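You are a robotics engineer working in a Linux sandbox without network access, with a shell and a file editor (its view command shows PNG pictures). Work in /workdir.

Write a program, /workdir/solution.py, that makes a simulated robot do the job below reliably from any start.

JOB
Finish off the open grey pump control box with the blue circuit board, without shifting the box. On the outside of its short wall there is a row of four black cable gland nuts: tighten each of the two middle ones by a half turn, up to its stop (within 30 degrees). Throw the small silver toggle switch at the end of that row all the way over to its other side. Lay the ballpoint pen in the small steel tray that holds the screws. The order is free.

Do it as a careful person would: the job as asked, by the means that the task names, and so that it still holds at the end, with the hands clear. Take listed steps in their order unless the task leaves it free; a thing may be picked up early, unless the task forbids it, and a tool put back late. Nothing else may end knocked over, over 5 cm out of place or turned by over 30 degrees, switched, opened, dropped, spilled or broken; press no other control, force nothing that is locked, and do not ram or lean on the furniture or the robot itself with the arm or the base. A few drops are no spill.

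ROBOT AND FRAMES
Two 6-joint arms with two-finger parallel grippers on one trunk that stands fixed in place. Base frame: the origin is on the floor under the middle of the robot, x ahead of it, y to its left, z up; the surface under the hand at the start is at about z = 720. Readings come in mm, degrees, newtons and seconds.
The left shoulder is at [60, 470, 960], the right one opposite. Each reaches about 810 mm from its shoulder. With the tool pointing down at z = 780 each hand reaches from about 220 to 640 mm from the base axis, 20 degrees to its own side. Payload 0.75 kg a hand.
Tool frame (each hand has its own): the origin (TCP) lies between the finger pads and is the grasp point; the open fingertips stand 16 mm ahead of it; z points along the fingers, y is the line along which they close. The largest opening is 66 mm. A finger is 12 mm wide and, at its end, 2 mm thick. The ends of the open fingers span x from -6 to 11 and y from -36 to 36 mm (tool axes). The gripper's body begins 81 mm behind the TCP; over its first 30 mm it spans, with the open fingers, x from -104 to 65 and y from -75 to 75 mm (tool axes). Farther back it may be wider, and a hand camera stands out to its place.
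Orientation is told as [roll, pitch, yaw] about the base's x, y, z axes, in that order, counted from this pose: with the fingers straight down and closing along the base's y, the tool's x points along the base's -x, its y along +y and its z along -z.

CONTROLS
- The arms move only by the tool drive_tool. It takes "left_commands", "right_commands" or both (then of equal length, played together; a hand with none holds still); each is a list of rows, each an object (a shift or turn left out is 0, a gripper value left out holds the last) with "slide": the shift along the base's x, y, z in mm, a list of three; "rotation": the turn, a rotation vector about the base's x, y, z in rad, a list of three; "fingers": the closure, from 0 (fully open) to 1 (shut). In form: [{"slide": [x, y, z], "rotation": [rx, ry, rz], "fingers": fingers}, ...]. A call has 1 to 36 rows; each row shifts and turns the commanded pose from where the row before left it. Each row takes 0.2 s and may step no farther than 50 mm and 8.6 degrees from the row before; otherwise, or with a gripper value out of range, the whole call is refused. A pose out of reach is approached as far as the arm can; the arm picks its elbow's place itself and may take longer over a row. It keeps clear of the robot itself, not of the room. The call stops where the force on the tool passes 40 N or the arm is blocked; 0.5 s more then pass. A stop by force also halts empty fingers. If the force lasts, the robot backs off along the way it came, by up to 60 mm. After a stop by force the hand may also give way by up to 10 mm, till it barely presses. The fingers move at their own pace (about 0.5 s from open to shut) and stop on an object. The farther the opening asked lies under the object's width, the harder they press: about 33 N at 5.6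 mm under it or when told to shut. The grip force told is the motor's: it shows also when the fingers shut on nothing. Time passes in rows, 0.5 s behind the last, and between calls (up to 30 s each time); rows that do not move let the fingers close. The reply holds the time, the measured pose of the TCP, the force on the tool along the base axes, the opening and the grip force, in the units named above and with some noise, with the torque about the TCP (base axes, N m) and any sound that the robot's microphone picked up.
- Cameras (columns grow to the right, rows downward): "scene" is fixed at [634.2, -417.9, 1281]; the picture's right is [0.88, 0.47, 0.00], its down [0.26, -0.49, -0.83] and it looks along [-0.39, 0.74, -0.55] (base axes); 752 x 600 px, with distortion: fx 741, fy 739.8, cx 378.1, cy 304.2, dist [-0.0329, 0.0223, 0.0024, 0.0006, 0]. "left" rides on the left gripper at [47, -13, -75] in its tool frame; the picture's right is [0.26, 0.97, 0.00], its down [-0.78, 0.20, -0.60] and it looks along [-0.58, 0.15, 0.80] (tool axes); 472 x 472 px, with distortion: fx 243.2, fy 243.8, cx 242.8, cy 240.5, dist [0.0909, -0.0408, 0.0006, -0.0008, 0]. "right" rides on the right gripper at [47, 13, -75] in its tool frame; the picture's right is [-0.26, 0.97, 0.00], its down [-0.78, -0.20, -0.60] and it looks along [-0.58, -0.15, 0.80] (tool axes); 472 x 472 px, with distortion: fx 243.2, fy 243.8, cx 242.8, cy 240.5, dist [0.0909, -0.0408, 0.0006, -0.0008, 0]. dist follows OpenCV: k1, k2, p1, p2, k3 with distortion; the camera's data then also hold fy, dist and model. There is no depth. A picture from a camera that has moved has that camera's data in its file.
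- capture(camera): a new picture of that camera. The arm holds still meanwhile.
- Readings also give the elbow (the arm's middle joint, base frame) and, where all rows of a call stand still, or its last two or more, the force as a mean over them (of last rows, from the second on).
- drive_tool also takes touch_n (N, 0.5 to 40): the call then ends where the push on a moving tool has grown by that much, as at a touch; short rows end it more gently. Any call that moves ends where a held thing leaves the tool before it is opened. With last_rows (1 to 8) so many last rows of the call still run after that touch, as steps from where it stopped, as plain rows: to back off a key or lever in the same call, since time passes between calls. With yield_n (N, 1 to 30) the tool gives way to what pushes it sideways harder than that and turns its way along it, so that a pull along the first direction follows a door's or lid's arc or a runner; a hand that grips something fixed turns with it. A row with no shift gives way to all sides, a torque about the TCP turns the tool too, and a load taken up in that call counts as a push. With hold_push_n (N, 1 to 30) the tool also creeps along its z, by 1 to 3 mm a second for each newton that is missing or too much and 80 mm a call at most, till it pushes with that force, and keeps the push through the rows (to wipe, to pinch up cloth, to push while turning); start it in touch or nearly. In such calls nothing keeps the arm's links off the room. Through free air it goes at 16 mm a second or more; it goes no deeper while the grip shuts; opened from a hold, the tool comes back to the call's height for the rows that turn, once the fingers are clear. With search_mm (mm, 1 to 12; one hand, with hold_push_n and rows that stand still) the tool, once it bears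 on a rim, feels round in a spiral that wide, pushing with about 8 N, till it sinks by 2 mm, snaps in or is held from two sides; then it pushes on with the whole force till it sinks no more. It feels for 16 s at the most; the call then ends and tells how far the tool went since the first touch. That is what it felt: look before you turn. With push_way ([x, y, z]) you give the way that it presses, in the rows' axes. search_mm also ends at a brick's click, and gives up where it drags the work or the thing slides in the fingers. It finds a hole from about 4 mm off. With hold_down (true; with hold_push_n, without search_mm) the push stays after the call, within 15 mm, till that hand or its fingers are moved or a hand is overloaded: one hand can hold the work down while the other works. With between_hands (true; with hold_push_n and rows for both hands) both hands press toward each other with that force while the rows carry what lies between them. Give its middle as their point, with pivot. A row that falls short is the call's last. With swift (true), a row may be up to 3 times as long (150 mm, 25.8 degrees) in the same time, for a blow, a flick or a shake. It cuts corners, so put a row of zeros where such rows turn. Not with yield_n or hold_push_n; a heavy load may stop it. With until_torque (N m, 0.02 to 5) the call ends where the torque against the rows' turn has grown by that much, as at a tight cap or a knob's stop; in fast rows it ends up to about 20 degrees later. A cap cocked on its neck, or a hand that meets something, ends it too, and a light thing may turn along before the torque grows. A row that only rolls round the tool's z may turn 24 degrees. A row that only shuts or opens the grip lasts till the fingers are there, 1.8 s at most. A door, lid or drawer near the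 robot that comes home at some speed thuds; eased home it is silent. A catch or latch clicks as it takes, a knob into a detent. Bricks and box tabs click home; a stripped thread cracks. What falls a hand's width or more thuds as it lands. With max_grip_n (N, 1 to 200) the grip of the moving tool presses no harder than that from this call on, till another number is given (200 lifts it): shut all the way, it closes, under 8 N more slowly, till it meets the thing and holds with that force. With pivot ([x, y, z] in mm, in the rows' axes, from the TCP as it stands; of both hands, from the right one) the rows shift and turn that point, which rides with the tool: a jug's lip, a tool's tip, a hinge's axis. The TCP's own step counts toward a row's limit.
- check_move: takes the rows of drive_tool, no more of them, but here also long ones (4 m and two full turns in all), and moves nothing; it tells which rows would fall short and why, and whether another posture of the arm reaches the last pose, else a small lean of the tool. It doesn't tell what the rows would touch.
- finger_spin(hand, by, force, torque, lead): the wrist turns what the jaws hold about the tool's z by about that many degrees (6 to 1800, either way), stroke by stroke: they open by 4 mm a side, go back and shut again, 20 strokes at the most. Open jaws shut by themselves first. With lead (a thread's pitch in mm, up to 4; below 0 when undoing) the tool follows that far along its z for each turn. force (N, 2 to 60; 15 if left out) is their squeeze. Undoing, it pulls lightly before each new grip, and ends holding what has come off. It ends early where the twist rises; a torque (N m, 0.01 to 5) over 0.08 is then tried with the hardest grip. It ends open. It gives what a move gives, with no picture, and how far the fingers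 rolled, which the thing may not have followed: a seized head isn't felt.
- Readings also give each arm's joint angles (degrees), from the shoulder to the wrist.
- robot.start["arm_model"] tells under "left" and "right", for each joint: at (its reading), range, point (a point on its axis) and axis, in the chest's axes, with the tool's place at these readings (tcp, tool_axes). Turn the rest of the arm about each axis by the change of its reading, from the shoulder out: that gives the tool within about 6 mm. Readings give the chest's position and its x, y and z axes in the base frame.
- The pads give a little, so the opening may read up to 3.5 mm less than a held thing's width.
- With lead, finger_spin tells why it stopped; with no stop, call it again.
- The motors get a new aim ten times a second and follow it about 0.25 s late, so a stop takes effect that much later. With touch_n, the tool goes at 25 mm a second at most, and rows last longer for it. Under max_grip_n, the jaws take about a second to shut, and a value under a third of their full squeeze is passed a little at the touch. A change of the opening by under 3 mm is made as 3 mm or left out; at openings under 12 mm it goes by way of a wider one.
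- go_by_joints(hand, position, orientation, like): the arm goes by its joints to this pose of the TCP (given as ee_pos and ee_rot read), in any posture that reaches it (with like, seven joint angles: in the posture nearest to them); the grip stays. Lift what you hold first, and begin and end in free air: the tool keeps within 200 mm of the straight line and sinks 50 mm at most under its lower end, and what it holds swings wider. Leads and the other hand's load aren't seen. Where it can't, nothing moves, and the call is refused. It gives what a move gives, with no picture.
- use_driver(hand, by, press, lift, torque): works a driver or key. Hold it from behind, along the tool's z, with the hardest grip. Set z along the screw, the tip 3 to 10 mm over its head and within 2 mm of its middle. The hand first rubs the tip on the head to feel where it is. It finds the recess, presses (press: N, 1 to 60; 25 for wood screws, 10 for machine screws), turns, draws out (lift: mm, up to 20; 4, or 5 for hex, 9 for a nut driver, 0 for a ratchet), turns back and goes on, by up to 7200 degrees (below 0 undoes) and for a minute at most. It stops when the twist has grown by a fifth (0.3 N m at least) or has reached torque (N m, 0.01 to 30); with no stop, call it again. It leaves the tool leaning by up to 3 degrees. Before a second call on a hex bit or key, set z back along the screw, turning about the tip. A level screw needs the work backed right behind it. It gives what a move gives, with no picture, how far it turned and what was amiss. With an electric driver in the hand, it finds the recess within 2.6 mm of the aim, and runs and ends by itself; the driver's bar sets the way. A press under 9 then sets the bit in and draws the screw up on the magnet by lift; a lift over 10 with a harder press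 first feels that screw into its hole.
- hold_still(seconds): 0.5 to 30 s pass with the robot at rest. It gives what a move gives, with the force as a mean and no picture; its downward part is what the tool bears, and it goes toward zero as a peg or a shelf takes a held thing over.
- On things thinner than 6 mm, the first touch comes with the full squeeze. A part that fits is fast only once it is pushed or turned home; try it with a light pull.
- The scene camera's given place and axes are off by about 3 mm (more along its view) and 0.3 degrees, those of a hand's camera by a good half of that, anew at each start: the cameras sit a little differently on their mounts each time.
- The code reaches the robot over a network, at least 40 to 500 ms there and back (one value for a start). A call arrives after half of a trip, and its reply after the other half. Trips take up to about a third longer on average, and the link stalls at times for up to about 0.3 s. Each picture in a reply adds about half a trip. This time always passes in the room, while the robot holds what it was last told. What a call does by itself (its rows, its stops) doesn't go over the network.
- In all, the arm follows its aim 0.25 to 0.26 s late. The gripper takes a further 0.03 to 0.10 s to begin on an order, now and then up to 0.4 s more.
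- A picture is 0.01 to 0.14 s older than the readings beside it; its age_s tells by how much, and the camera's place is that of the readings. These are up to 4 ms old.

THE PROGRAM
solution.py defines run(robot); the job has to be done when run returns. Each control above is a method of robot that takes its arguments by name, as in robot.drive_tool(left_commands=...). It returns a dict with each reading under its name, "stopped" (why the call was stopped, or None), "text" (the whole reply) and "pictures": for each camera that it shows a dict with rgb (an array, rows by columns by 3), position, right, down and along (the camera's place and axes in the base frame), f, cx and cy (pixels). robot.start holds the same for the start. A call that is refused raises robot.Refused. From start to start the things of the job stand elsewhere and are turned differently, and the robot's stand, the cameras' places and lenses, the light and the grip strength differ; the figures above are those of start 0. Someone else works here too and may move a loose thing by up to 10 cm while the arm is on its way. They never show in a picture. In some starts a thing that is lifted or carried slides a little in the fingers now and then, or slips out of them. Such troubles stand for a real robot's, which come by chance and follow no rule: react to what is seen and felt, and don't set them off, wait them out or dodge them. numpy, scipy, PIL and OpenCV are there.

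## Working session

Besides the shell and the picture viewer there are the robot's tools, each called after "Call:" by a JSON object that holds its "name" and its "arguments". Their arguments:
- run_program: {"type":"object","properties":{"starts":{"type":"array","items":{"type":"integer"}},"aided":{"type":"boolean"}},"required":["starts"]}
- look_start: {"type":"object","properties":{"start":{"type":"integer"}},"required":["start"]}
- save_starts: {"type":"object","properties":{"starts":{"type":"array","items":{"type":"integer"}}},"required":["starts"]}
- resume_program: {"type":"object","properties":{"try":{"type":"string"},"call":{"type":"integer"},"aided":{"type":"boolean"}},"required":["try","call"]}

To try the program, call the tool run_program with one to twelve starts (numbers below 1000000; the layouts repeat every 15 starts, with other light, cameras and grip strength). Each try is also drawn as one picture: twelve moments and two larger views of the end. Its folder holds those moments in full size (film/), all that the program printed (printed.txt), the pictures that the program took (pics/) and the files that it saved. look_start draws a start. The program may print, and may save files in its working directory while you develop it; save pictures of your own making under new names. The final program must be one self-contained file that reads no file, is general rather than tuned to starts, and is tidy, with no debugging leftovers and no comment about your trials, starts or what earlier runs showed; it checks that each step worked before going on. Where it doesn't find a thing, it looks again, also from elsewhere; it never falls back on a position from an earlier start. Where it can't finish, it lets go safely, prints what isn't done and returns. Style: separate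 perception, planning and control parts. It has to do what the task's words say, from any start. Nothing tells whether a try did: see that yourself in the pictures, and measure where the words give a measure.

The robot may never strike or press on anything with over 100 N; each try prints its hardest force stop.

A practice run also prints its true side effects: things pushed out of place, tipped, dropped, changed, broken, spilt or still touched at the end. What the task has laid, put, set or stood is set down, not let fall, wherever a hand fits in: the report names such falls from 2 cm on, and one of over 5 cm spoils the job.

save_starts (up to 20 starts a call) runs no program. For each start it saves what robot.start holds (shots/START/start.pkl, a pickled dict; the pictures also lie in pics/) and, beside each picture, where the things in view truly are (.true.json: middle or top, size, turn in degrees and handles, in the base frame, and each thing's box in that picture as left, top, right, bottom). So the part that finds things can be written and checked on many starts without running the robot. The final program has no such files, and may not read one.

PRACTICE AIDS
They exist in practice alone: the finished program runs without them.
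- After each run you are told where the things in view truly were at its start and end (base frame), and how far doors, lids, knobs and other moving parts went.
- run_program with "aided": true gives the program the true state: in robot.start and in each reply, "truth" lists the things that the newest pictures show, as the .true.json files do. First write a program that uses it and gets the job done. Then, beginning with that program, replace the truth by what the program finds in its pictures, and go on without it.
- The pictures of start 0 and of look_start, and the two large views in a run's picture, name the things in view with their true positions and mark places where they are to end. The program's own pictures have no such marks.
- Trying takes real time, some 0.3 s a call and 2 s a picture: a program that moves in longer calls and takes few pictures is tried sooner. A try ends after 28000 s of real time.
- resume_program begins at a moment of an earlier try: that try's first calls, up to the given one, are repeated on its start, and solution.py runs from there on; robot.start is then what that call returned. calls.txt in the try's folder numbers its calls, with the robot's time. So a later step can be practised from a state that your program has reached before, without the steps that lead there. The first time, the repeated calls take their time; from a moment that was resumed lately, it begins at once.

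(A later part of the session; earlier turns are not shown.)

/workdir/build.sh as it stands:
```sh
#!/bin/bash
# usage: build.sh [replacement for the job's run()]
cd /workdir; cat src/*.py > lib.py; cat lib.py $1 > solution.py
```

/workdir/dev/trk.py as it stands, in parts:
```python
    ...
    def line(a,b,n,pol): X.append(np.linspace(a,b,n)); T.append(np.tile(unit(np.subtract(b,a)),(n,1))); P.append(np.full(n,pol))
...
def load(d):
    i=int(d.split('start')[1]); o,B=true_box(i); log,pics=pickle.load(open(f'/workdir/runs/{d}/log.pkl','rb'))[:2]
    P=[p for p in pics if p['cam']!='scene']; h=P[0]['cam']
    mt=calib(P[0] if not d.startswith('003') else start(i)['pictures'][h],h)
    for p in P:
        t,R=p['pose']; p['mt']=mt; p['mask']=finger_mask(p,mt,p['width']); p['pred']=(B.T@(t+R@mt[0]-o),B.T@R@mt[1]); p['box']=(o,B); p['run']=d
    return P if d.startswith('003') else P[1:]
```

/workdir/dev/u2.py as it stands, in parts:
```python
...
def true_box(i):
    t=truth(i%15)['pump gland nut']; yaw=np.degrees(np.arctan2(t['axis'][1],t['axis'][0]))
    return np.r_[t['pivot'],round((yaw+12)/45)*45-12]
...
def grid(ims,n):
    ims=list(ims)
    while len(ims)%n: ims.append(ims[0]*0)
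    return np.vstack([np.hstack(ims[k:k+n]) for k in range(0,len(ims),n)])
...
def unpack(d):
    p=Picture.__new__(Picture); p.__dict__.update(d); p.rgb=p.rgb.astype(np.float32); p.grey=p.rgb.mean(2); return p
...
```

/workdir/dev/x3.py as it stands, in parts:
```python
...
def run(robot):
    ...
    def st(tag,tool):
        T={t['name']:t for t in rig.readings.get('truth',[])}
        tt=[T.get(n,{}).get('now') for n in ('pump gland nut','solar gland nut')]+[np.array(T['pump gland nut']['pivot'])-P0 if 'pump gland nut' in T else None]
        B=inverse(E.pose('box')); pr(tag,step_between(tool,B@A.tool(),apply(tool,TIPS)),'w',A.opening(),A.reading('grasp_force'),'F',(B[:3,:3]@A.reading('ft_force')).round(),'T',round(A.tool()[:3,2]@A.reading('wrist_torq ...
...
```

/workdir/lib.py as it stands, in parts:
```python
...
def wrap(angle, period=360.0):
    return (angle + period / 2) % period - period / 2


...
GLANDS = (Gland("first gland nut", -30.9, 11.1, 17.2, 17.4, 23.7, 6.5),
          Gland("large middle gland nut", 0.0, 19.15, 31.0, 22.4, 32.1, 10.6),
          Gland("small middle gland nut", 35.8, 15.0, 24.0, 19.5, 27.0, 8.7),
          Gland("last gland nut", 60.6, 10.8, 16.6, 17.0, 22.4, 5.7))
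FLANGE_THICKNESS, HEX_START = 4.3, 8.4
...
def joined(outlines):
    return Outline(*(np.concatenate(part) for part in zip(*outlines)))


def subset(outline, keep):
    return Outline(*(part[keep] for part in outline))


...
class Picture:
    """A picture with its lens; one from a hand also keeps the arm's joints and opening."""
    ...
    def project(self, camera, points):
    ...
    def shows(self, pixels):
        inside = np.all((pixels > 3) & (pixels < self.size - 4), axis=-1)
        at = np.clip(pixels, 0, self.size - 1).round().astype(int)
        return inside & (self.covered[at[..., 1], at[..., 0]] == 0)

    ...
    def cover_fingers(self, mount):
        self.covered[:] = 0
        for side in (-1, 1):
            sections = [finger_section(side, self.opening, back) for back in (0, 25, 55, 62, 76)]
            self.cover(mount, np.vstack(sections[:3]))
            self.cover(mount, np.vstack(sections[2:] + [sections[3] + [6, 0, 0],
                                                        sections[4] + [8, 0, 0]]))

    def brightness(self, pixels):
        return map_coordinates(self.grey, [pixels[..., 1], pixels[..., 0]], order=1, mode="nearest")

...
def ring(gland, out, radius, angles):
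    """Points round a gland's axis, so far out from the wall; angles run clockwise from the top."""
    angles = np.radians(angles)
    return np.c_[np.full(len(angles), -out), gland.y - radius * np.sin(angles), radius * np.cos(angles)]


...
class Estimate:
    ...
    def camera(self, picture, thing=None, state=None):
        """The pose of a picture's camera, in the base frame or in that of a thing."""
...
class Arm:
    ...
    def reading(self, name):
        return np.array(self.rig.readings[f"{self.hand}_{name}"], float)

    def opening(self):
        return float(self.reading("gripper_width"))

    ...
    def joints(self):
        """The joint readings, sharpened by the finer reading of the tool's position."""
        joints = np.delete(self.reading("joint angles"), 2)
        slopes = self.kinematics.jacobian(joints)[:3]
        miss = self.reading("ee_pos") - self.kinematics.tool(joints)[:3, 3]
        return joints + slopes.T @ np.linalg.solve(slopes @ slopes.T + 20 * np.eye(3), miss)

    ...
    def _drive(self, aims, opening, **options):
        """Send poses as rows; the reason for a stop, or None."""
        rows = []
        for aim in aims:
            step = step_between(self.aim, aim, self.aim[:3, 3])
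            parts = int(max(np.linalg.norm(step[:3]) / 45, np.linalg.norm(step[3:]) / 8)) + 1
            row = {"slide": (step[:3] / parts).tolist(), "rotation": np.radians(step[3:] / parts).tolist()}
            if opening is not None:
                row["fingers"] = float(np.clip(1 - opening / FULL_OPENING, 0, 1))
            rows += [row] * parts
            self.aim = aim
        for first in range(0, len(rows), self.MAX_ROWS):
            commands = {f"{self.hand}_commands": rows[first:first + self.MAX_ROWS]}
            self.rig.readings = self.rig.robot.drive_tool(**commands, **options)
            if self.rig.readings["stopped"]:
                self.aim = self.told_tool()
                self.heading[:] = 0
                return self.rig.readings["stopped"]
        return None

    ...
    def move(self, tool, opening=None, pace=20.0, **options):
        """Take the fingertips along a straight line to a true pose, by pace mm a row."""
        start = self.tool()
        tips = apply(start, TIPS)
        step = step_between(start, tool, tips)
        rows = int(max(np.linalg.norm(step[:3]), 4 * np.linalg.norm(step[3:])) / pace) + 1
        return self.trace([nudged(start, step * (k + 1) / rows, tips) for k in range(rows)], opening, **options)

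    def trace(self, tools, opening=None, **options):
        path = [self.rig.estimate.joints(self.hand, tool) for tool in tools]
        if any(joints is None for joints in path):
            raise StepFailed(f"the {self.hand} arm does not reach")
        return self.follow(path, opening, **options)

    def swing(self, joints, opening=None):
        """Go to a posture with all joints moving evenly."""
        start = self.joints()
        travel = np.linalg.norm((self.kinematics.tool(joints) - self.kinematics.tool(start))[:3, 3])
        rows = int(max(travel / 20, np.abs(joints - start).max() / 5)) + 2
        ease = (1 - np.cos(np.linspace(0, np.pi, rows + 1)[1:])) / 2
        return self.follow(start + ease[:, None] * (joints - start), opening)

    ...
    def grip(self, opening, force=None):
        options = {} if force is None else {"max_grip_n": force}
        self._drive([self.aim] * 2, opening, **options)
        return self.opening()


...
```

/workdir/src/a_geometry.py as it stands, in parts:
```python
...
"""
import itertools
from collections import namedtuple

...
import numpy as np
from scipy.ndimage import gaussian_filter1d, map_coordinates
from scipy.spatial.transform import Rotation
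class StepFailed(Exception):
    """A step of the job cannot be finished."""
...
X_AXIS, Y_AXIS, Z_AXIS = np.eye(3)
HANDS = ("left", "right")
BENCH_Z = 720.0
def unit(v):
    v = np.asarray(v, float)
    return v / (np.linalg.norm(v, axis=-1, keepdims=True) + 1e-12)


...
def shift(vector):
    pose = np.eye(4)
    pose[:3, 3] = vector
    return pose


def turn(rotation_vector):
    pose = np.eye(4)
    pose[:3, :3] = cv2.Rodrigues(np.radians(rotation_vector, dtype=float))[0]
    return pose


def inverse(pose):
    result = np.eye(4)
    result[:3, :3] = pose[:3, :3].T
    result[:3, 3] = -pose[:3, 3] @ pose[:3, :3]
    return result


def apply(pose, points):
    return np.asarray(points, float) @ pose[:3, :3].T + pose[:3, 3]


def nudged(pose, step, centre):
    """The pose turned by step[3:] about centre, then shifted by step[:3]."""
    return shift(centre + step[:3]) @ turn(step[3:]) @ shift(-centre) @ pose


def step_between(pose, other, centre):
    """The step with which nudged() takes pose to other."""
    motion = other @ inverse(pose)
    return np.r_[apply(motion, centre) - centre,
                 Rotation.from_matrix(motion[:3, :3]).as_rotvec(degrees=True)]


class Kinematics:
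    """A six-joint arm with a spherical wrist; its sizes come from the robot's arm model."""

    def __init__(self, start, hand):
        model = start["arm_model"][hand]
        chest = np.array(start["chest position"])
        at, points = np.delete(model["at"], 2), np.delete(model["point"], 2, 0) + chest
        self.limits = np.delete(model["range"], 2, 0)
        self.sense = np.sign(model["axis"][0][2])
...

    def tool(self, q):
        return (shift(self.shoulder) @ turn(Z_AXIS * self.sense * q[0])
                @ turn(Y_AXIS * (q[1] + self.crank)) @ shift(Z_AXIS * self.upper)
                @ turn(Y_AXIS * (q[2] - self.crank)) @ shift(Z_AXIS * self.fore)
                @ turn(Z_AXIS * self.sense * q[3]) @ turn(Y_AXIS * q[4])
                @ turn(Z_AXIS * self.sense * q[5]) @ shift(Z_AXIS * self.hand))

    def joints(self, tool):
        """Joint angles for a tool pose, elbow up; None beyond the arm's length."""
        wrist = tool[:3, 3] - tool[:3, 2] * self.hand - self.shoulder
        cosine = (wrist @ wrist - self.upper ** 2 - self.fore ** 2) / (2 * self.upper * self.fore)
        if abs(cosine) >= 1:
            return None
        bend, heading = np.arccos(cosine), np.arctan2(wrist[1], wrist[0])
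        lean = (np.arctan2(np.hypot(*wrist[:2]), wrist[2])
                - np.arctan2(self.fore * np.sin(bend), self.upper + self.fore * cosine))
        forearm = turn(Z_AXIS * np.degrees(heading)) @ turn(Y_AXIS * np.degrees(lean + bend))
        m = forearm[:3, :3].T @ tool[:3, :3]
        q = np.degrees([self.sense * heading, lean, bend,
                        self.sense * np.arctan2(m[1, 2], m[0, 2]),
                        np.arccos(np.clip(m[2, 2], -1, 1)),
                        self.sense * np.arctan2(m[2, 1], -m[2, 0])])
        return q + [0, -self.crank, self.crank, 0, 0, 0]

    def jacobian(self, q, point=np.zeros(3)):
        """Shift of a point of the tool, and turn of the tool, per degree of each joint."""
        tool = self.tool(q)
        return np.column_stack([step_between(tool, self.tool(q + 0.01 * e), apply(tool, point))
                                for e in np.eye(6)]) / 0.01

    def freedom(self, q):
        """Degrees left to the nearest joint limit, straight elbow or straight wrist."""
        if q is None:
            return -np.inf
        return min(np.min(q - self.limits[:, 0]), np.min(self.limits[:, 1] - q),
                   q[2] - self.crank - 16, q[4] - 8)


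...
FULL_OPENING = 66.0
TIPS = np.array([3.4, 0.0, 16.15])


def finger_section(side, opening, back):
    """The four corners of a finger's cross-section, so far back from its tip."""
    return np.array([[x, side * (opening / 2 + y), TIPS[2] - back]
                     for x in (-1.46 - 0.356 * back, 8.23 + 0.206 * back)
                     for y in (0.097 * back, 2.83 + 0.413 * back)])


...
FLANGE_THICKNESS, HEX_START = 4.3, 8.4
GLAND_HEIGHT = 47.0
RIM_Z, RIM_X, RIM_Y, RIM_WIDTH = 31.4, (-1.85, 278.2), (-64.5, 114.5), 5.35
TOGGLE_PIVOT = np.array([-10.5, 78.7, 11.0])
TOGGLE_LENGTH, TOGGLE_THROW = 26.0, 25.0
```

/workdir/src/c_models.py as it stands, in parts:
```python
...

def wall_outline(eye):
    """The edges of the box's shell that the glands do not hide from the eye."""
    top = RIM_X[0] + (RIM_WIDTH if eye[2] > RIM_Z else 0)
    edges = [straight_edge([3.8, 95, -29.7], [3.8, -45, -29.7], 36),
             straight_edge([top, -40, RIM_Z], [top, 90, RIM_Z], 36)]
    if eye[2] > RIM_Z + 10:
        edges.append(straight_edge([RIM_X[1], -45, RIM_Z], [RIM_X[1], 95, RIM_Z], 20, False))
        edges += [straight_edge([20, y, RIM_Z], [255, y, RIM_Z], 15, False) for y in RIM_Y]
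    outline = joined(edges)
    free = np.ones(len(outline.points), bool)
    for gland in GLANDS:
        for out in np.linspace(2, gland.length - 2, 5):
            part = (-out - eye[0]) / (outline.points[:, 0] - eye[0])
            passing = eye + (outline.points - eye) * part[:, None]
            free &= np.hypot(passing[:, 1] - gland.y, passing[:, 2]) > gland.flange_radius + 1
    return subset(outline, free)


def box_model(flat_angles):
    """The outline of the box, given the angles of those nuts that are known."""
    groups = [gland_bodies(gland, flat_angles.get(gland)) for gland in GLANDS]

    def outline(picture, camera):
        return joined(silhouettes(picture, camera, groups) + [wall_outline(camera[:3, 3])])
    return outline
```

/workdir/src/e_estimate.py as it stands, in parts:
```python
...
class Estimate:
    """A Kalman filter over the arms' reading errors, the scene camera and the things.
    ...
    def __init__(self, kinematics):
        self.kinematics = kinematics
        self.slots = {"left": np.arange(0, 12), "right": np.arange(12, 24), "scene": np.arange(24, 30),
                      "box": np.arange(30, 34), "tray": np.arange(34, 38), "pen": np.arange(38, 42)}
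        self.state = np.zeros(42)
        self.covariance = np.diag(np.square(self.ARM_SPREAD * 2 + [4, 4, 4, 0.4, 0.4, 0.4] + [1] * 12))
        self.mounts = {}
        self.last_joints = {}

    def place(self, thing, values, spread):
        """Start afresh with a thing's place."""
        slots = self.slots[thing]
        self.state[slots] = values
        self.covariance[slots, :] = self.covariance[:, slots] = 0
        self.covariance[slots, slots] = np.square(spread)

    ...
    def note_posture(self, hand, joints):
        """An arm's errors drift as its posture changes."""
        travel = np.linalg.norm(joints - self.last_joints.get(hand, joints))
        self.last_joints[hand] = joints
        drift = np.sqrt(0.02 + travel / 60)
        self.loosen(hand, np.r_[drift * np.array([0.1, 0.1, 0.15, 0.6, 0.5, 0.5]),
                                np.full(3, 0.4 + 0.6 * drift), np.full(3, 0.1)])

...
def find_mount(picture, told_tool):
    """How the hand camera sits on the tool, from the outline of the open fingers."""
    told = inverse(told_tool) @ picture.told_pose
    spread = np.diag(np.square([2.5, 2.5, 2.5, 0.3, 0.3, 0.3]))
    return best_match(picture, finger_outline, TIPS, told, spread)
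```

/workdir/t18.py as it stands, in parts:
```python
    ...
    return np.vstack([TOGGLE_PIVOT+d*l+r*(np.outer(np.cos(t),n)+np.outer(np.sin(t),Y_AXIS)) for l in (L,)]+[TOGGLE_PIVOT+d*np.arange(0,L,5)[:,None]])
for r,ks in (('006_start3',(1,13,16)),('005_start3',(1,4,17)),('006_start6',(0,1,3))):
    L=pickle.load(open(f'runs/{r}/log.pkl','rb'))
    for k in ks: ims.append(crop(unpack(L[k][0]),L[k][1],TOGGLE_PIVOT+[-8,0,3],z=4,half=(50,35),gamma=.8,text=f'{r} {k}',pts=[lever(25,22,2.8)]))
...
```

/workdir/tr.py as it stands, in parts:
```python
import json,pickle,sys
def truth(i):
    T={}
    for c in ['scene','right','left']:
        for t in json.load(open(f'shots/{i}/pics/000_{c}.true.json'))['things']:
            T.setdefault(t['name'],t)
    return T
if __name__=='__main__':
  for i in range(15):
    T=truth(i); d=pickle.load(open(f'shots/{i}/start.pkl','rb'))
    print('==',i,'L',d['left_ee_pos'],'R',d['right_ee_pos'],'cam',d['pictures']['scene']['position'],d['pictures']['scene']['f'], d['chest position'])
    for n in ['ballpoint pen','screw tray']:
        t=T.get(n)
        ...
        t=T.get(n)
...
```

View /workdir/v/a.png

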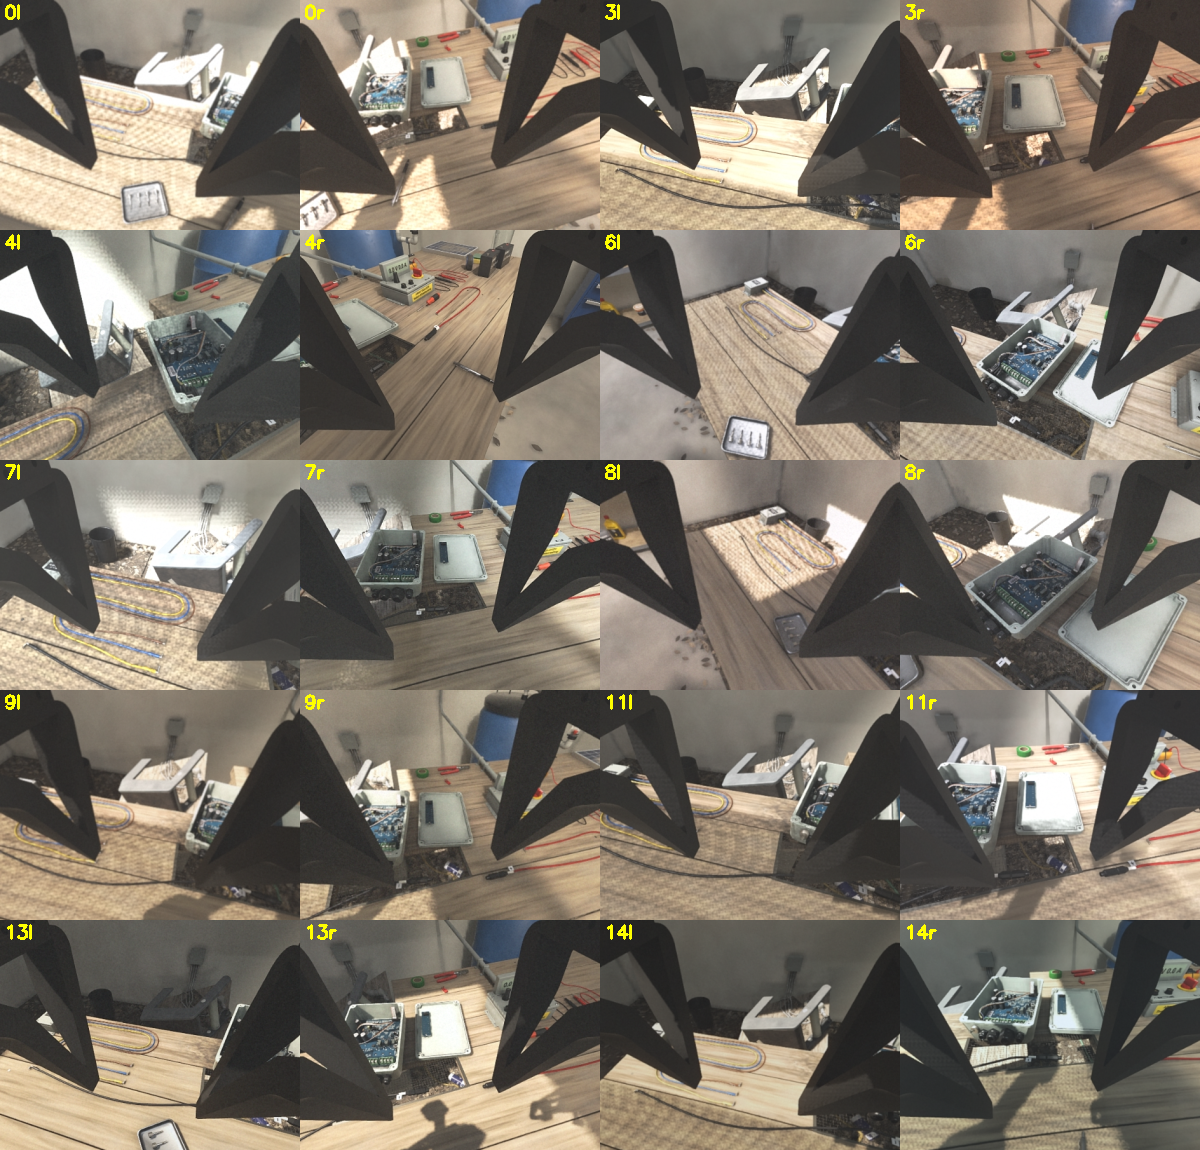

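```bash
cd /workdir && cat > t20.py <<'EOF'
import sys; sys.path.insert(0,'dev')
from u2 import *
ims=[]
for r in ('006_start3','006_start6'):
    L=pickle.load(open(f'runs/{r}/log.pkl','rb'))
    for g,n,a0,ks in ((GLANDS[2],'solar gland nut',9,(1,3,7,8,9,10)),(GLANDS[1],'pump gland nut',20,(1,14,18,19,20,21))):
        for k in ks:
            p=unpack(L[k][0]); cam=L[k][1]; t={t['name']:t for t in L[k][3]}[n]['now']+a0
            mid=np.degrees(np.arctan2(g.y-cam[1,3],cam[2,3])); ang=mid+np.arange(-90,90,.85)
            rad=g.flats/2/np.cos(np.radians(wrap(ang-t,60)))
            P=np.array([ring(g,o,rad,ang) for o in np.linspace(2,g.hex_end+4,110)]); U=p.project(cam,P).astype(np.float32)
            im=cv2.remap(p.rgb,U[...,0],U[...,1],cv2.INTER_CUBIC)[:,:,::-1]; im=np.clip(im/np.median(im[40:80])*100,0,255).astype(np.uint8).copy(); im[~p.shows(U),0]=0
            for x in np.flatnonzero(np.abs(wrap(ang-t-30,60))<.43): cv2.line(im,(int(x),100),(int(x),110),(0,255,0),1)
            for o in (HEX_START,g.hex_end): y=int((o-2)/(g.hex_end+2)*110); cv2.line(im,(0,y),(8,y),(0,255,0),1)
            ims.append(cv2.putText(np.pad(im,((0,3),(0,3),(0,0))),f'{k}',(4,14),0,.5,(0,255,255),1))
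cv2.imwrite('v/a.png',grid(ims,6))
EOF
python t20.py
```

```text
(no output)
```

View /workdir/v/a.png

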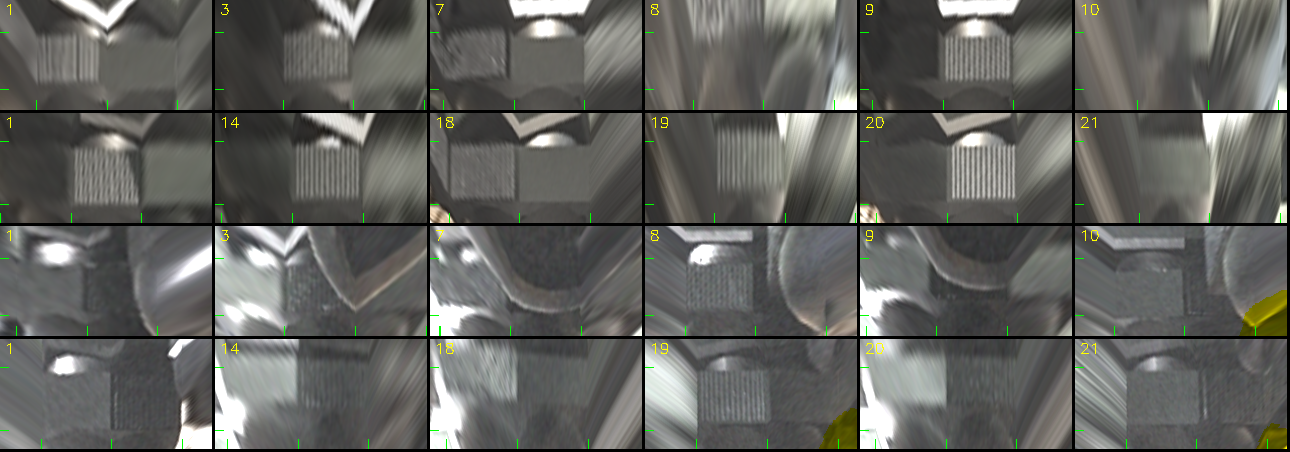

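```bash
cd /workdir && python - <<'EOF'
import re
s=open('src/a_geometry.py').read()
a=s.index('    def tool(self, q):'); b=s.index('    def joints(self, tool):')
s=s[:a]+'''    def _frames(self, q):
        links = (shift(self.shoulder) @ turn(Z_AXIS * self.sense * q[0]),
                 turn(Y_AXIS * (q[1] + self.crank)),
                 shift(Z_AXIS * self.upper) @ turn(Y_AXIS * (q[2] - self.crank)),
                 shift(Z_AXIS * self.fore) @ turn(Z_AXIS * self.sense * q[3]),
                 turn(Y_AXIS * q[4]),
                 turn(Z_AXIS * self.sense * q[5]) @ shift(Z_AXIS * self.hand))
        return np.array(list(itertools.accumulate(links, np.matmul)))

    def tool(self, q):
        return self._frames(q)[-1]

'''+s[b:]
a=s.index('        tool = self.tool(q)\n        return np.column_stack'); b=s.index('    def freedom')
s=s[:a]+'''        frames = self._frames(q)
        axes = frames[range(6), :3, [2, 1, 1, 2, 1, 2]]
        axes[[0, 3, 5]] *= self.sense
        return np.c_[np.radians(np.cross(axes, apply(frames[-1], point) - frames[:, :3, 3])), axes].T

'''+s[b:]
s=s.replace('''class Kinematics:''','''def poses_between(start, end, centre, count):
    """Even steps from one pose to another, with the point centre on a straight line."""
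    step = step_between(start, end, centre)
    return [nudged(start, step * (k + 1) / count, centre) for k in range(count)]


class Kinematics:''')
s=s.replace('''TIPS = np.array([3.4, 0.0, 16.15])
''','''TIPS = np.array([3.4, 0.0, 16.15])
HAND_BLOCKS = (((-28, 28), (-75, 75), (-103, -81)),     # finger rail
               ((-108, -35), (-22, 22), (-135, -95)),   # bracket
               ((30, 65), (-28, 28), (-100, -72)),      # camera
               ((-40, 40), (-40, 40), (-240, -105)))    # wrist
PLATFORM = ((-400, 175), (-650, 650), (775, 835))       # the robot's top plate, in the base frame
''')
s=s.replace('''TOGGLE_LENGTH, TOGGLE_THROW = 26.0, 25.0
''','''TOGGLE_LENGTH, TOGGLE_RADIUS, TOGGLE_THROW, TOGGLE_BUSH_RADIUS = 22.0, 2.7, 25.0, 9.0
UP, DOWN = 1, -1


def toggle_lever(position):
    """The lever's pose when thrown UP or DOWN; it runs from the pivot along its z."""
    return shift(TOGGLE_PIVOT) @ turn(Y_AXIS * (position * TOGGLE_THROW - 90))
''')
open('src/a_geometry.py','w').write(s)

s=open('src/c_models.py').read()
a=s.index('    outline = joined(edges)\n    free = np.ones'); b=s.index('def box_model')
s=s[:a]+'''    outline = joined(edges)
    return subset(outline, in_sight(eye, outline.points, GLANDS))


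'''+s[b:]
s=s.replace('''def wall_outline(eye):''','''def in_sight(eye, points, glands):
    """Which of the points none of these glands hides from the eye."""
    free = np.ones(points.shape[:-1], bool)
    for gland in glands:
        for start, end, radius in gland_slices(gland):
            for out in (start, end):
                part = (-out - eye[0]) / (points[..., 0] - eye[0])
                passing = eye + (points - eye) * part[..., None]
                free &= (part > 1) | (np.hypot(passing[..., 1] - gland.y, passing[..., 2]) > radius + 1)
    return free


def wall_outline(eye):''')
s+='''

def nut_angle(picture, camera, gland):
    """The direction of a nut's flats, modulo 60, or None if the picture does not tell.

    Each flat is even in brightness and in ribbing, so the right angle explains most of the
    variation round the nut.
    """
    eye = camera[:3, 3]
    around = np.degrees(np.arctan2(gland.y - eye[1], eye[2])) + np.arange(-62, 62, 0.5)
    outs = np.linspace(HEX_START + 2.5, gland.hex_end - 3.5, 8)
    others = [other for other in GLANDS if other != gland]
    band = np.array([ring(gland, out, 0.53 * gland.flats, around) for out in outs])
    seen = np.all(in_sight(eye, band, others) & picture.shows(picture.project(camera, band)), axis=0)
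    if seen.sum() < 130 or np.hypot(eye[1] - gland.y, eye[2]) < -0.4 * (eye[0] + HEX_START):
        return None
    angles, costs = np.arange(60), []
    for angle in angles:
        off_flat = wrap(around - angle, 60)
        radii = gland.flats / 2 / np.cos(np.radians(off_flat))
        surface = np.array([ring(gland, out, radii, around) for out in outs])
        profile = np.median(np.log(picture.brightness(picture.project(camera, surface)) + 5), axis=0)
        level = median_filter(uniform_filter1d(profile, 5), 21)
        ribbing = median_filter(np.abs(profile - uniform_filter1d(profile, 11)), 31)
        features = np.c_[level, 5 * ribbing][seen]
        flats = np.round((around - angle)[seen] / 60)
        costs.append(sum(np.abs(features[flats == k] - np.median(features[flats == k], axis=0)).sum()
                         for k in np.unique(flats)))
    best = np.argmin(costs)
    rival = np.min(np.array(costs)[np.abs(wrap(angles - best, 60)) >= 12])
    return (best, costs[best] / rival)
'''
open('src/c_models.py','w').write(s)
s=open('src/a_geometry.py').read()
s=s.replace('from scipy.ndimage import gaussian_filter1d, map_coordinates','from scipy.ndimage import gaussian_filter1d, map_coordinates, median_filter, uniform_filter1d')
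s=s.replace('''def toggle_lever(position):''','''def gland_slices(gland):
    """Discs that enclose a gland: from and to how far out of the wall, and how wide."""
    dome = np.linspace(gland.hex_end, gland.length, 4)
    radii = gland.nose_radius + (gland.flats / 2 - gland.nose_radius) * np.array([1.0, 0.9, 0.6])
    return [(0, FLANGE_THICKNESS, gland.flange_radius), (HEX_START, gland.hex_end, 0.577 * gland.flats),
            *zip(dome, dome[1:], radii)]


def toggle_lever(position):''')
open('src/a_geometry.py','w').write(s)
EOF
./build.sh; cat > t20.py <<'EOF'
import sys; sys.path.insert(0,'dev')
from u2 import *
for r in ('006_start3','006_start6'):
    L=pickle.load(open(f'runs/{r}/log.pkl','rb'))
    for g,n,a0 in ((GLANDS[2],'solar gland nut',9),(GLANDS[1],'pump gland nut',20)):
        o=[]
        for k in range(len(L)):
            p=unpack(L[k][0]); cam=L[k][1]; t={t['name']:t for t in L[k][3]}.get(n,{'now':np.nan})['now']+a0
            a=nut_angle(p,cam,g)
            if a: o.append('%d:%.0f(%.2f)'%(k,wrap(a[0]-t,60),a[1]))
        print(r,n,*o)
EOF
python t20.py
```

```text
006_start3 solar gland nut 0:-6(0.59) 1:-7(0.72) 2:-1(0.62) 3:0(0.59) 4:0(0.78) 5:1(0.46) 7:-0(0.92) 9:1(0.50) 11:2(0.73) 12:8(0.77) 15:-1(0.75) 16:-3(0.58) 18:2(0.59) 20:-4(0.70) 22:3(0.72) 23:1(0.65) 24:3(0.77)
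006_start3 pump gland nut 0:0(0.42) 1:1(0.63) 2:-1(0.30) 3:-1(0.28) 4:23(0.54) 6:3(0.60) 8:3(0.38) 10:2(0.28) 11:19(0.65) 12:-1(0.37) 13:2(0.47) 14:1(0.51) 15:1(0.54) 16:-1(0.48) 18:-12(0.82) 20:-1(0.45) 22:1(0.49) 23:5(0.49) 24:2(0.55)
006_start6 solar gland nut 0:-2(0.67) 1:-4(0.49) 6:-2(0.53) 8:-4(0.96) 10:-3(0.49) 24:-5(0.39)
006_start6 pump gland nut 0:1(0.75) 1:2(0.65) 2:-1(0.80) 3:1(0.63) 4:0(0.69) 5:-1(0.85) 6:1(0.57) 7:1(0.70) 8:-0(0.64) 9:-10(0.71) 10:-1(0.41) 11:-10(0.62) 12:-8(0.58) 13:0(0.66) 14:-0(0.61) 15:4(0.62) 16:-1(0.79) 17:-0(0.58) 18:2(0.67) 19:-0(0.66) 20:0(0.55) 21:6(0.66) 22:0(0.57) 23:1(0.76) 24:0(0.44)
```

```bash
cd /workdir && cat > src/f_planning.py <<'EOF'


# ======================================================================================
# Planning
# ======================================================================================

CLUTTER_HEIGHT = 16.0   # of the flat things on the bench, which the hand's body must pass over
JOINT_RESERVE = 2.0

Strokes = namedtuple("Strokes", "merit gland attitude first last")
Push = namedtuple("Push", "merit start end")


def attitude(heading, dip, roll):
    """A tool that points along heading and dips by dip; with roll 0 its camera is underneath."""
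    return turn(Z_AXIS * heading) @ turn(Y_AXIS * (90 + dip)) @ turn(Z_AXIS * roll)


@functools.lru_cache(maxsize=None)
def hand_points(opening):
    """Points on the fingers and on the hand's body, in the tool frame."""
    corners = np.array([finger_section(side, opening, back)[[0, 1, 3, 2]]
                        for side in (-1, 1) for back in (*range(0, 30, 2), 35, 45, 55)])
    fingers = np.linspace(corners, np.roll(corners, 1, axis=1), 4, endpoint=False).reshape(-1, 3)
    body = [point for block in HAND_BLOCKS
            for point in itertools.product(*(np.linspace(*span, 3) for span in block))]
    return fingers, np.array(body)


def _outside(excess):
    return (np.linalg.norm(np.maximum(excess, 0), axis=-1) + np.minimum(excess.max(-1), 0)).min()


def gap_to_block(points, block):
    low, high = np.transpose(block)
    return _outside(np.maximum(low - points, points - high))


def gap_to_rod(points, pose, discs):
    """Distance to discs (from, to, radius) on a pose's z axis."""
    local = apply(inverse(pose), points)
    along, radial = local[:, 2:], np.hypot(local[:, :1], local[:, 1:2])
    start, end, radius = np.transpose(discs)
    return _outside(np.stack([np.maximum(start - along, along - end), radial - radius], axis=-1))


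def gap_to_lever(points, position):
    return gap_to_rod(points, toggle_lever(position), [(0, TOGGLE_LENGTH - 1, TOGGLE_RADIUS)])


def nut_grip(gland, upright, angle):
    """The tool, in the box's frame, on the flat that faces angle (clockwise from the top).

    Only the roll differs from the upright attitude, so the hand drives the nut like a
    universal joint while the rest of the arm stands still.
    """
    pointing = upright[:3, 2]
    across = unit(np.cross(turn(X_AXIS * angle)[:3, 2], pointing))
    across *= np.sign(across @ upright[:3, 0])
    out = HEX_START + 1.5 + (gland.flats / 2 + 0.7) * np.hypot(*pointing[1:])
    pose = shift([-out, gland.y, 0])
    pose[:3, :3] = np.column_stack([across, np.cross(pointing, across), pointing])
    return pose @ shift(-TIPS)


def nut_opening(gland):
    return gland.flats + 16


class Planner:
    """Chooses poses and routes that an arm reaches and that keep the hand off the things."""

    def __init__(self, estimate):
        self.estimate = estimate

    def freedom(self, hand, tool):
        return self.estimate.kinematics[hand].freedom(self.estimate.joints(hand, tool))

    def clearance(self, tool, opening, touched=None):
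        """The hand's least distance from everything but the thing it is meant to touch."""
        fingers, body = (apply(tool, points) for points in hand_points(round(opening)))
        points = np.vstack([fingers, body])
        gaps = [body[:, 2].min() - BENCH_Z - CLUTTER_HEIGHT, gap_to_block(points, PLATFORM)]
        if touched != "bench":
            gaps.append(fingers[:, 2].min() - BENCH_Z)
        if "box" in self.estimate.found:
            points = apply(inverse(self.estimate.pose("box")), points)
            gaps.append(gap_to_block(points, (RIM_X, RIM_Y, (-GLAND_HEIGHT, RIM_Z))))
            gaps.append(gap_to_rod(points, toggle_lever(0), [(TOGGLE_PIVOT[0], 0, TOGGLE_BUSH_RADIUS)]))
            gaps += [gap_to_rod(points, shift(Y_AXIS * gland.y) @ turn(Y_AXIS * -90), gland_slices(gland))
                     for gland in GLANDS if gland != touched]
            if touched != "toggle":
                gaps += [gap_to_lever(points, position) for position in (UP, DOWN)]
        return min(gaps)

    def route(self, hand, start, tool, opening):
        """Postures between which the arm can swing safely, the last of them at the tool pose."""
        estimate = self.estimate
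        here = estimate.tool(hand, start)
        room = min(40, *(0.8 * self.clearance(end, opening) - 1 for end in (here, tool)))
        for lifts in ((0, 0), (0, 50), (50, 0), (50, 50), (0, 110), (110, 0), (110, 110), (180, 180)):
            stations = [shift(Z_AXIS * lift) @ end for lift, end in zip(lifts, (here, tool)) if lift]
            if any(self.freedom(hand, station) < JOINT_RESERVE / 2 for station in stations + [tool]):
                continue
            postures = [estimate.joints(hand, station) for station in stations + [tool]]
            if all(self.clearance(estimate.tool(hand, joints), opening) >= room
                   for a, b in zip([start] + postures, postures) for joints in np.linspace(a, b, 25)):
                return postures
        raise StepFailed(f"the {hand} arm has no clear way")

    def wall_view(self, hand, point, distance, dip, side=None):
        """A tool pose that points at a point of the box's gland wall, as squarely as the reach allows."""
        box, views = self.estimate.pose("box"), []
        for heading, roll in itertools.product(range(-60, 61, 5), (-90, 90) if side is None else [side]):
            tool = box @ shift(point) @ attitude(heading, dip, roll) @ shift(-distance * Z_AXIS)
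            freedom = self.freedom(hand, tool)
            if freedom > 2 * JOINT_RESERVE and self.clearance(tool, FULL_OPENING) > 12:
                views.append((3 * min(freedom, 12) + 0.2 * freedom - abs(heading), tool))
        if not views:
            raise StepFailed(f"the {hand} hand gets no view of the gland wall")
        return max(views, key=lambda view: view[0])[1]

    def strokes(self, hand, gland):
        """The attitude and range of roll in which the hand can turn a nut; None if there is none."""
        box, best = self.estimate.pose("box"), None

        def usable(upright, angle):
            tool = box @ nut_grip(gland, upright, angle)
            return (self.freedom(hand, tool) > JOINT_RESERVE
                    and min(self.clearance(tool, opening, gland)
                            for opening in (gland.flats + 2, nut_opening(gland))) > 3.2)

        for heading, dip, roll in itertools.product(sorted(range(-36, 37, 2), key=abs), (28, 31), (-90, 90)):
            slant = abs(heading) + 0.7 * (dip - 28)
            upright = attitude(heading, dip, roll)
            middle = 0.3 * heading
            if (best and best.merit >= 64 + 12 - slant) or not usable(upright, middle):
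                continue
            ends = []
            for step in (-2, 2):
                angle = middle
                while abs(angle + step) <= 42 and usable(upright, angle + step):
                    angle += step
                ends.append(angle)
            freedom = min(self.freedom(hand, box @ nut_grip(gland, upright, angle)) for angle in ends)
            merit = min(ends[1] - ends[0], 64) + 2 * min(freedom, 6) - slant
            if ends[1] - ends[0] >= 30 and (best is None or merit > best.merit):
                best = Strokes(merit, gland, upright, *ends)
        return best

    def toggle_push(self, hand, position):
        """An upright stroke of the shut fingers that throws the lever out of its position."""
        box, best = self.estimate.pose("box"), None
        contact = apply(toggle_lever(position), Z_AXIS * (TOGGLE_LENGTH - 3))
        for heading, dip, roll in itertools.product(sorted(range(-70, 71, 5), key=abs), (28, 36, 44), (-90, 90)):
            slant = 0.5 * abs(heading) + 0.7 * (dip - 28)
            if best and best.merit >= 16 - slant:
                continue
            level = shift(contact) @ attitude(heading, dip, roll) @ shift(5 * Z_AXIS - TIPS)
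            if self.freedom(hand, box @ level) < JOINT_RESERVE:
                continue
            path = [shift(Z_AXIS * position * height) @ level for height in np.arange(22, -22, -0.5)]
            fingers = [apply(tool, hand_points(0)[0]) for tool in path]
            first = next(k for k, points in enumerate(fingers) if gap_to_lever(points, position) < 6)
            last = next(k for k, points in enumerate(fingers) if gap_to_lever(points, -position) < 0)
            tools = [box @ tool for tool in path[first:last + 8:4]]
            freedom = min(self.freedom(hand, tool) for tool in tools)
            if freedom > JOINT_RESERVE and min(self.clearance(tool, 0, "toggle") for tool in tools) > 2.5:
                merit = 2 * min(freedom, 8) - slant
                if best is None or merit > best.merit:
                    best = Push(merit, path[first], path[last])
        return best
EOF
cat > src/h_control.py <<'EOF'


# ======================================================================================
# Control
# ======================================================================================

class Arm:
    """Moves one arm along paths of joint readings, allowing for the joints' sag and friction.

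    drive_tool only takes steps from its own commanded pose, which it does not tell; aim is the
    estimate of that pose, refined by where free moves end.
    """

    MAX_ROWS = 36
    FRICTION = np.array([0.14, 1.14, 0.45, 0.16, 0.24, 0.09])   # by which a moving joint trails
    SOFTNESS = np.array([0.0, 0.182, 0.042, 0.35, 0.31, 0.0])   # sag per leverage of the hand's weight

    def __init__(self, rig, hand):
        self.rig, self.hand = rig, hand
        self.kinematics = rig.estimate.kinematics[hand]
        self._guess_aim()

    def reading(self, name):
        return np.array(self.rig.readings[f"{self.hand}_{name}"], float)

    def opening(self):
        return float(self.reading("gripper_width"))

    def told_tool(self):
        pose = shift(self.reading("ee_pos"))
        pose[:3, :3] = Rotation.from_euler("xyz", self.reading("ee_rot"), degrees=True).as_matrix()
        return pose @ turn(180 * Y_AXIS)

    def joints(self):
        """The joint readings, sharpened by the finer reading of the tool's position."""
        joints = np.delete(self.reading("joint angles"), 2)
        slopes = self.kinematics.jacobian(joints)[:3]
        miss = self.reading("ee_pos") - self.kinematics.tool(joints)[:3, 3]
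        return joints + slopes.T @ np.linalg.solve(slopes @ slopes.T + 20 * np.eye(3), miss)

    def tool(self):
        return self.rig.estimate.tool(self.hand, self.joints())

    def tips(self):
        return apply(self.tool(), TIPS)

    def _sag(self, joints):
        return -self.SOFTNESS * self.kinematics.jacobian(joints, -0.7 * self.kinematics.hand * Z_AXIS)[2]

    def _aim_slopes(self, joints):
        """Shift (base axes) and turn (tool axes) of the aim per degree of each joint."""
        slopes = self.kinematics.jacobian(joints)
        return np.vstack([slopes[:3], self.aim[:3, :3].T @ slopes[3:]])

    def _guess_aim(self):
        joints = self.joints()
        self.aim = self.kinematics.tool(joints - 0.7 * self._sag(joints))
        spread = self._aim_slopes(joints) * (0.3 * self.FRICTION + 0.12)
        self.aim_covariance = spread @ spread.T

    def _learn_aim(self, goal, moved):
        """A Kalman step from how far the joints that moved have missed their goal."""
        slopes = np.linalg.inv(self._aim_slopes(goal))[moved]
        jitter = np.diag(np.square([0.65] * 3 + [0.15] * 3))
        self.aim_covariance += 0.06 * jitter
        spread = slopes @ (self.aim_covariance + jitter) @ slopes.T + 0.15 ** 2 * np.eye(len(slopes))
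        gain = self.aim_covariance @ slopes.T @ np.linalg.inv(spread)
        step = gain @ np.clip(self.joints() - goal, -2, 2)[moved]
        self.aim = shift(step[:3]) @ self.aim @ turn(step[3:])
        self.aim_covariance -= gain @ slopes @ self.aim_covariance

    def _drive(self, aims, opening, **options):
        """Send poses as rows; the reason for a stop, or None."""
        rows = []
        for aim in aims:
            step = step_between(self.aim, aim, self.aim[:3, 3]).round(6)
            parts = int(max(np.linalg.norm(step[:3]) / 45, np.linalg.norm(step[3:]) / 8)) + 1
            row = {"slide": (step[:3] / parts).tolist(), "rotation": np.radians(step[3:] / parts).tolist()}
            if opening is not None:
                row["fingers"] = float(np.clip(1 - opening / FULL_OPENING, 0, 1))
            rows += [row] * parts
            self.aim = aim
        for first in range(0, len(rows), self.MAX_ROWS):
            commands = {f"{self.hand}_commands": rows[first:first + self.MAX_ROWS]}
            self.rig.readings = self.rig.robot.drive_tool(**commands, **options)
            if self.rig.readings["stopped"]:
                self._guess_aim()
                return self.rig.readings["stopped"]
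        return None

    def follow(self, path, opening=None, free=True):
        """Pass through joint readings, one a row, and end with no joint pulling on its friction."""
        start, goal = self.joints(), path[-1]
        changes = np.diff(np.vstack([start, path]), axis=0)
        headings = np.sign(changes) * (np.abs(changes).sum(0) > 0.04)
        leads = [joints + self.FRICTION * heading for joints, heading in zip(path, headings)]
        aims = [joints - self._sag(joints) for joints in leads + leads[-1:] * 3 + [goal]]
        if min(self.kinematics.freedom(aim) for aim in aims) < 0:
            raise StepFailed(f"the {self.hand} arm would meet a joint's limit")
        stop = self._drive([self.kinematics.tool(aim) for aim in aims], opening)
        moved = headings[-1] * np.sum(changes[-3:], axis=0) > 0.3
        if free and not stop and moved.any():
            self._learn_aim(goal, moved)
        return stop

    def move(self, tool, opening=None, pace=8.0, free=True):
        """Take the fingertips along a straight line to a true pose, by pace mm a row."""
        step = step_between(self.tool(), tool, self.tips())
        rows = int(max(np.linalg.norm(step[:3]), 3 * np.linalg.norm(step[3:])) / pace) + 1
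        path = [self.rig.estimate.joints(self.hand, pose)
                for pose in poses_between(self.tool(), tool, self.tips(), rows)]
        if any(joints is None for joints in path):
            raise StepFailed(f"the {self.hand} arm does not reach")
        return self.follow(path, opening, free)

    def swing(self, joints, opening=None):
        """Go to a posture with all joints moving evenly."""
        start = self.joints()
        travel = np.linalg.norm((self.kinematics.tool(joints) - self.kinematics.tool(start))[:3, 3])
        rows = int(max(travel / 20, np.abs(joints - start).max() / 5)) + 2
        ease = (1 - np.cos(np.linspace(0, np.pi, rows + 1)[1:])) / 2
        return self.follow(start + ease[:, None] * (joints - start), opening)

    def travel(self, tool, opening=None):
        """Go to a true pose by a route that is clear."""
        for posture in self.rig.planner.route(self.hand, self.joints(), tool, max(self.opening(), opening or 0)):
            if self.swing(posture, opening):
                raise StepFailed(f"the {self.hand} arm was stopped on its way")

    def roll_towards(self, tool, free=True):
        """Turn the hand about the line from wrist to fingertips, which moves no large joint."""
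        angle = step_between(self.tool(), tool, self.tips())[3:] @ tool[:3, 2]
        start = self.kinematics.tool(self.joints())
        axis = unit(start[:3, :3] @ (TIPS + self.kinematics.hand * Z_AXIS))
        angles = np.linspace(0, angle, int(abs(angle) / 5) + 2)[1:]
        return self.follow([self.kinematics.joints(nudged(start, np.r_[0, 0, 0, a * axis], apply(start, TIPS)))
                            for a in angles], free=free)

    def settle(self, tool, tolerance=1.0, tries=8):
        """Correct small misses of the fingertips, with as few large joints as will do."""
        weights = np.kron(np.diag([1.0, 0.35]), tool[:3, :3].T) * np.c_[[1, 1, 0.7, 1, 1, 1]]
        for attempt in range(tries + 1):
            miss = weights @ step_between(self.tool(), tool, self.tips())
            if np.linalg.norm(miss) < tolerance or attempt == tries:
                return np.linalg.norm(miss) < 2 * tolerance
            joints = self.joints()
            slopes = weights @ self.kinematics.jacobian(joints, TIPS)
            for used in ([3, 4, 5], [0, 3, 4, 5], [2, 3, 4, 5], [1, 3, 4, 5], [0, 2, 3, 4, 5], range(6)):
                change = np.linalg.lstsq(slopes[:, used], miss, rcond=None)[0]
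                if np.linalg.norm(slopes[:, used] @ change - miss) < 0.7 * tolerance:
                    break
            joints[used] += change
            self.follow([joints])

    def grip(self, opening, force=None):
        options = {} if force is None else {"max_grip_n": force}
        self._drive([self.aim] * 2, opening, **options)
        return self.opening()


class Rig:
    """The robot with its newest readings, its two arms, the shared estimate and the planner."""

    def __init__(self, robot):
        self.robot, self.readings = robot, robot.start
        self.estimate = Estimate({hand: Kinematics(robot.start, hand) for hand in HANDS})
        self.planner = Planner(self.estimate)
        self.arms = {hand: Arm(self, hand) for hand in HANDS}

    def capture(self, name):
        data = self.robot.capture(camera=name)["pictures"][name]
        if name == "scene":
            return Picture(name, data)
        arm = self.arms[name]
        picture = Picture(name, data, arm.joints(), arm.opening())
        self.estimate.note_posture(name, picture.joints)
        if name not in self.estimate.mounts:
            self.estimate.mounts[name] = find_mount(picture, arm.told_tool()).camera
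        picture.cover_fingers(self.estimate.mounts[name])
        return picture

    def park(self, hand):
        """Raise a hand in front of its own shoulder, out of the other's way."""
        arm = self.arms[hand]
        place = arm.kinematics.shoulder * [1, 0.9, 1] + [240, 0, 90]
        if np.linalg.norm(arm.tool()[:3, 3] - place) > 40:
            arm.travel(shift(place) @ attitude(0, 90, 0), FULL_OPENING)

    def take(self, hand):
        """This hand's arm, with the other one parked."""
        self.park(HANDS[1 - HANDS.index(hand)])
        return self.arms[hand]
EOF
python - <<'EOF'
s=open('/workdir/src/a_geometry.py').read()
s=s.replace('import itertools\n','import functools\nimport itertools\n'); open('/workdir/src/a_geometry.py','w').write(s)
s=open('/workdir/src/e_estimate.py').read()
s=s.replace('        self.mounts = {}\n','        self.found = set()\n        self.mounts = {}\n').replace('''        slots = self.slots[thing]
        self.state[slots] = values
''','''        slots = self.slots[thing]
        self.found.add(thing)
        self.state[slots] = values
''')
open('/workdir/src/e_estimate.py','w').write(s)
EOF
./build.sh; cat > t21.py <<'EOF'
import sys,time; sys.path.insert(0,'dev')
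from u2 import *
np.set_printoptions(precision=0)
def ang(T): z=T[:3,2]; return 'az %.0f el %.0f side %d'%(np.degrees(np.arctan2(z[1],z[0])),-np.degrees(np.arcsin(z[2])),np.sign(T[1,0]))
for i in (0,1,2,5,9,13,4,6):
    s=start(i); E=Estimate({h:Kinematics(s,h) for h in HANDS}); E.place('box',true_box(i),[1]*4); P=Planner(E); t=time.time()
    for h in HANDS:
        o=[]
        for g in GLANDS[1:3]:
            k=P.strokes(h,g); o.append(k and '%.0f %s (%.0f,%.0f)'%(k.merit,ang(k.attitude),k.first,k.last))
        k=P.toggle_push(h,UP); o.append(k and '%.0f %s %s %s'%(k.merit,ang(k.start),apply(k.start,TIPS),apply(k.end,TIPS)))
        if any(o): print(i,h,*o,sep=' | ')
    print('   t',round(time.time()-t,1))
K=E.kinematics['left']; q=np.array([30,20,80,-40,50,20.]); print(np.abs(K.jacobian(q,TIPS)-np.column_stack([step_between(K.tool(q),K.tool(q+.001*e),apply(K.tool(q),TIPS)) for e in np.eye(6)])/.001).max(),K.joints(K.tool(q)))
EOF
python t21.py
```

```text
0 | left | 32 az -22 el 28 side 1 (-7,35) | None | 16 az 0 el 28 side -1 [-23.  79.  30.] [-23.  79.  10.]
   t 1.5
1 | left | 32 az -22 el 28 side 1 (-7,35) | None | 16 az 0 el 28 side -1 [-23.  79.  30.] [-23.  79.  10.]
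1 | right | 38 az 22 el 28 side -1 (-41,7) | None | -19 az 50 el 28 side -1 [-25.  82.  30.] [-25.  82.  11.]
   t 2.6
2 | left | 38 az 22 el 28 side -1 (-41,7) | None | 16 az 0 el 28 side -1 [-23.  79.  30.] [-23.  79.  10.]
2 | right | 25 az 32 el 28 side -1 (-36,14) | None | None
   t 2.5
5 | left | 32 az -22 el 28 side 1 (-7,35) | None | 16 az 0 el 28 side -1 [-23.  79.  30.] [-23.  79.  10.]
5 | right | 30 az 28 el 28 side -1 (-40,10) | None | None
   t 2.1
9 | left | 32 az -22 el 28 side 1 (-7,35) | None | 16 az 0 el 28 side -1 [-23.  79.  30.] [-23.  79.  10.]
9 | right | 38 az 22 el 28 side -1 (-41,7) | None | 4 az 20 el 28 side 1 [-24.  80.  30.] [-24.  80.  10.]
   t 2.9
13 | left | 23 az -24 el 28 side 1 (-7,35) | None | 15 az 0 el 28 side -1 [-23.  79.  30.] [-23.  79.  10.]
13 | right | 38 az 22 el 28 side -1 (-41,7) | None | 8 az 15 el 28 side 1 [-23.  80.  30.] [-23.  80.  10.]
   t 2.0
4 | left | 32 az -22 el 28 side 1 (-7,35) | None | 16 az 0 el 28 side -1 [-23.  79.  30.] [-23.  79.  10.]
   t 1.6
6 | right | 38 az 22 el 28 side -1 (-41,7) | None | -4 az 40 el 28 side 1 [-24.  82.  30.] [-24.  82.  10.]
   t 1.4
8.276721164346412e-05 [ 30.  20.  80. -40.  50.  20.]
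```

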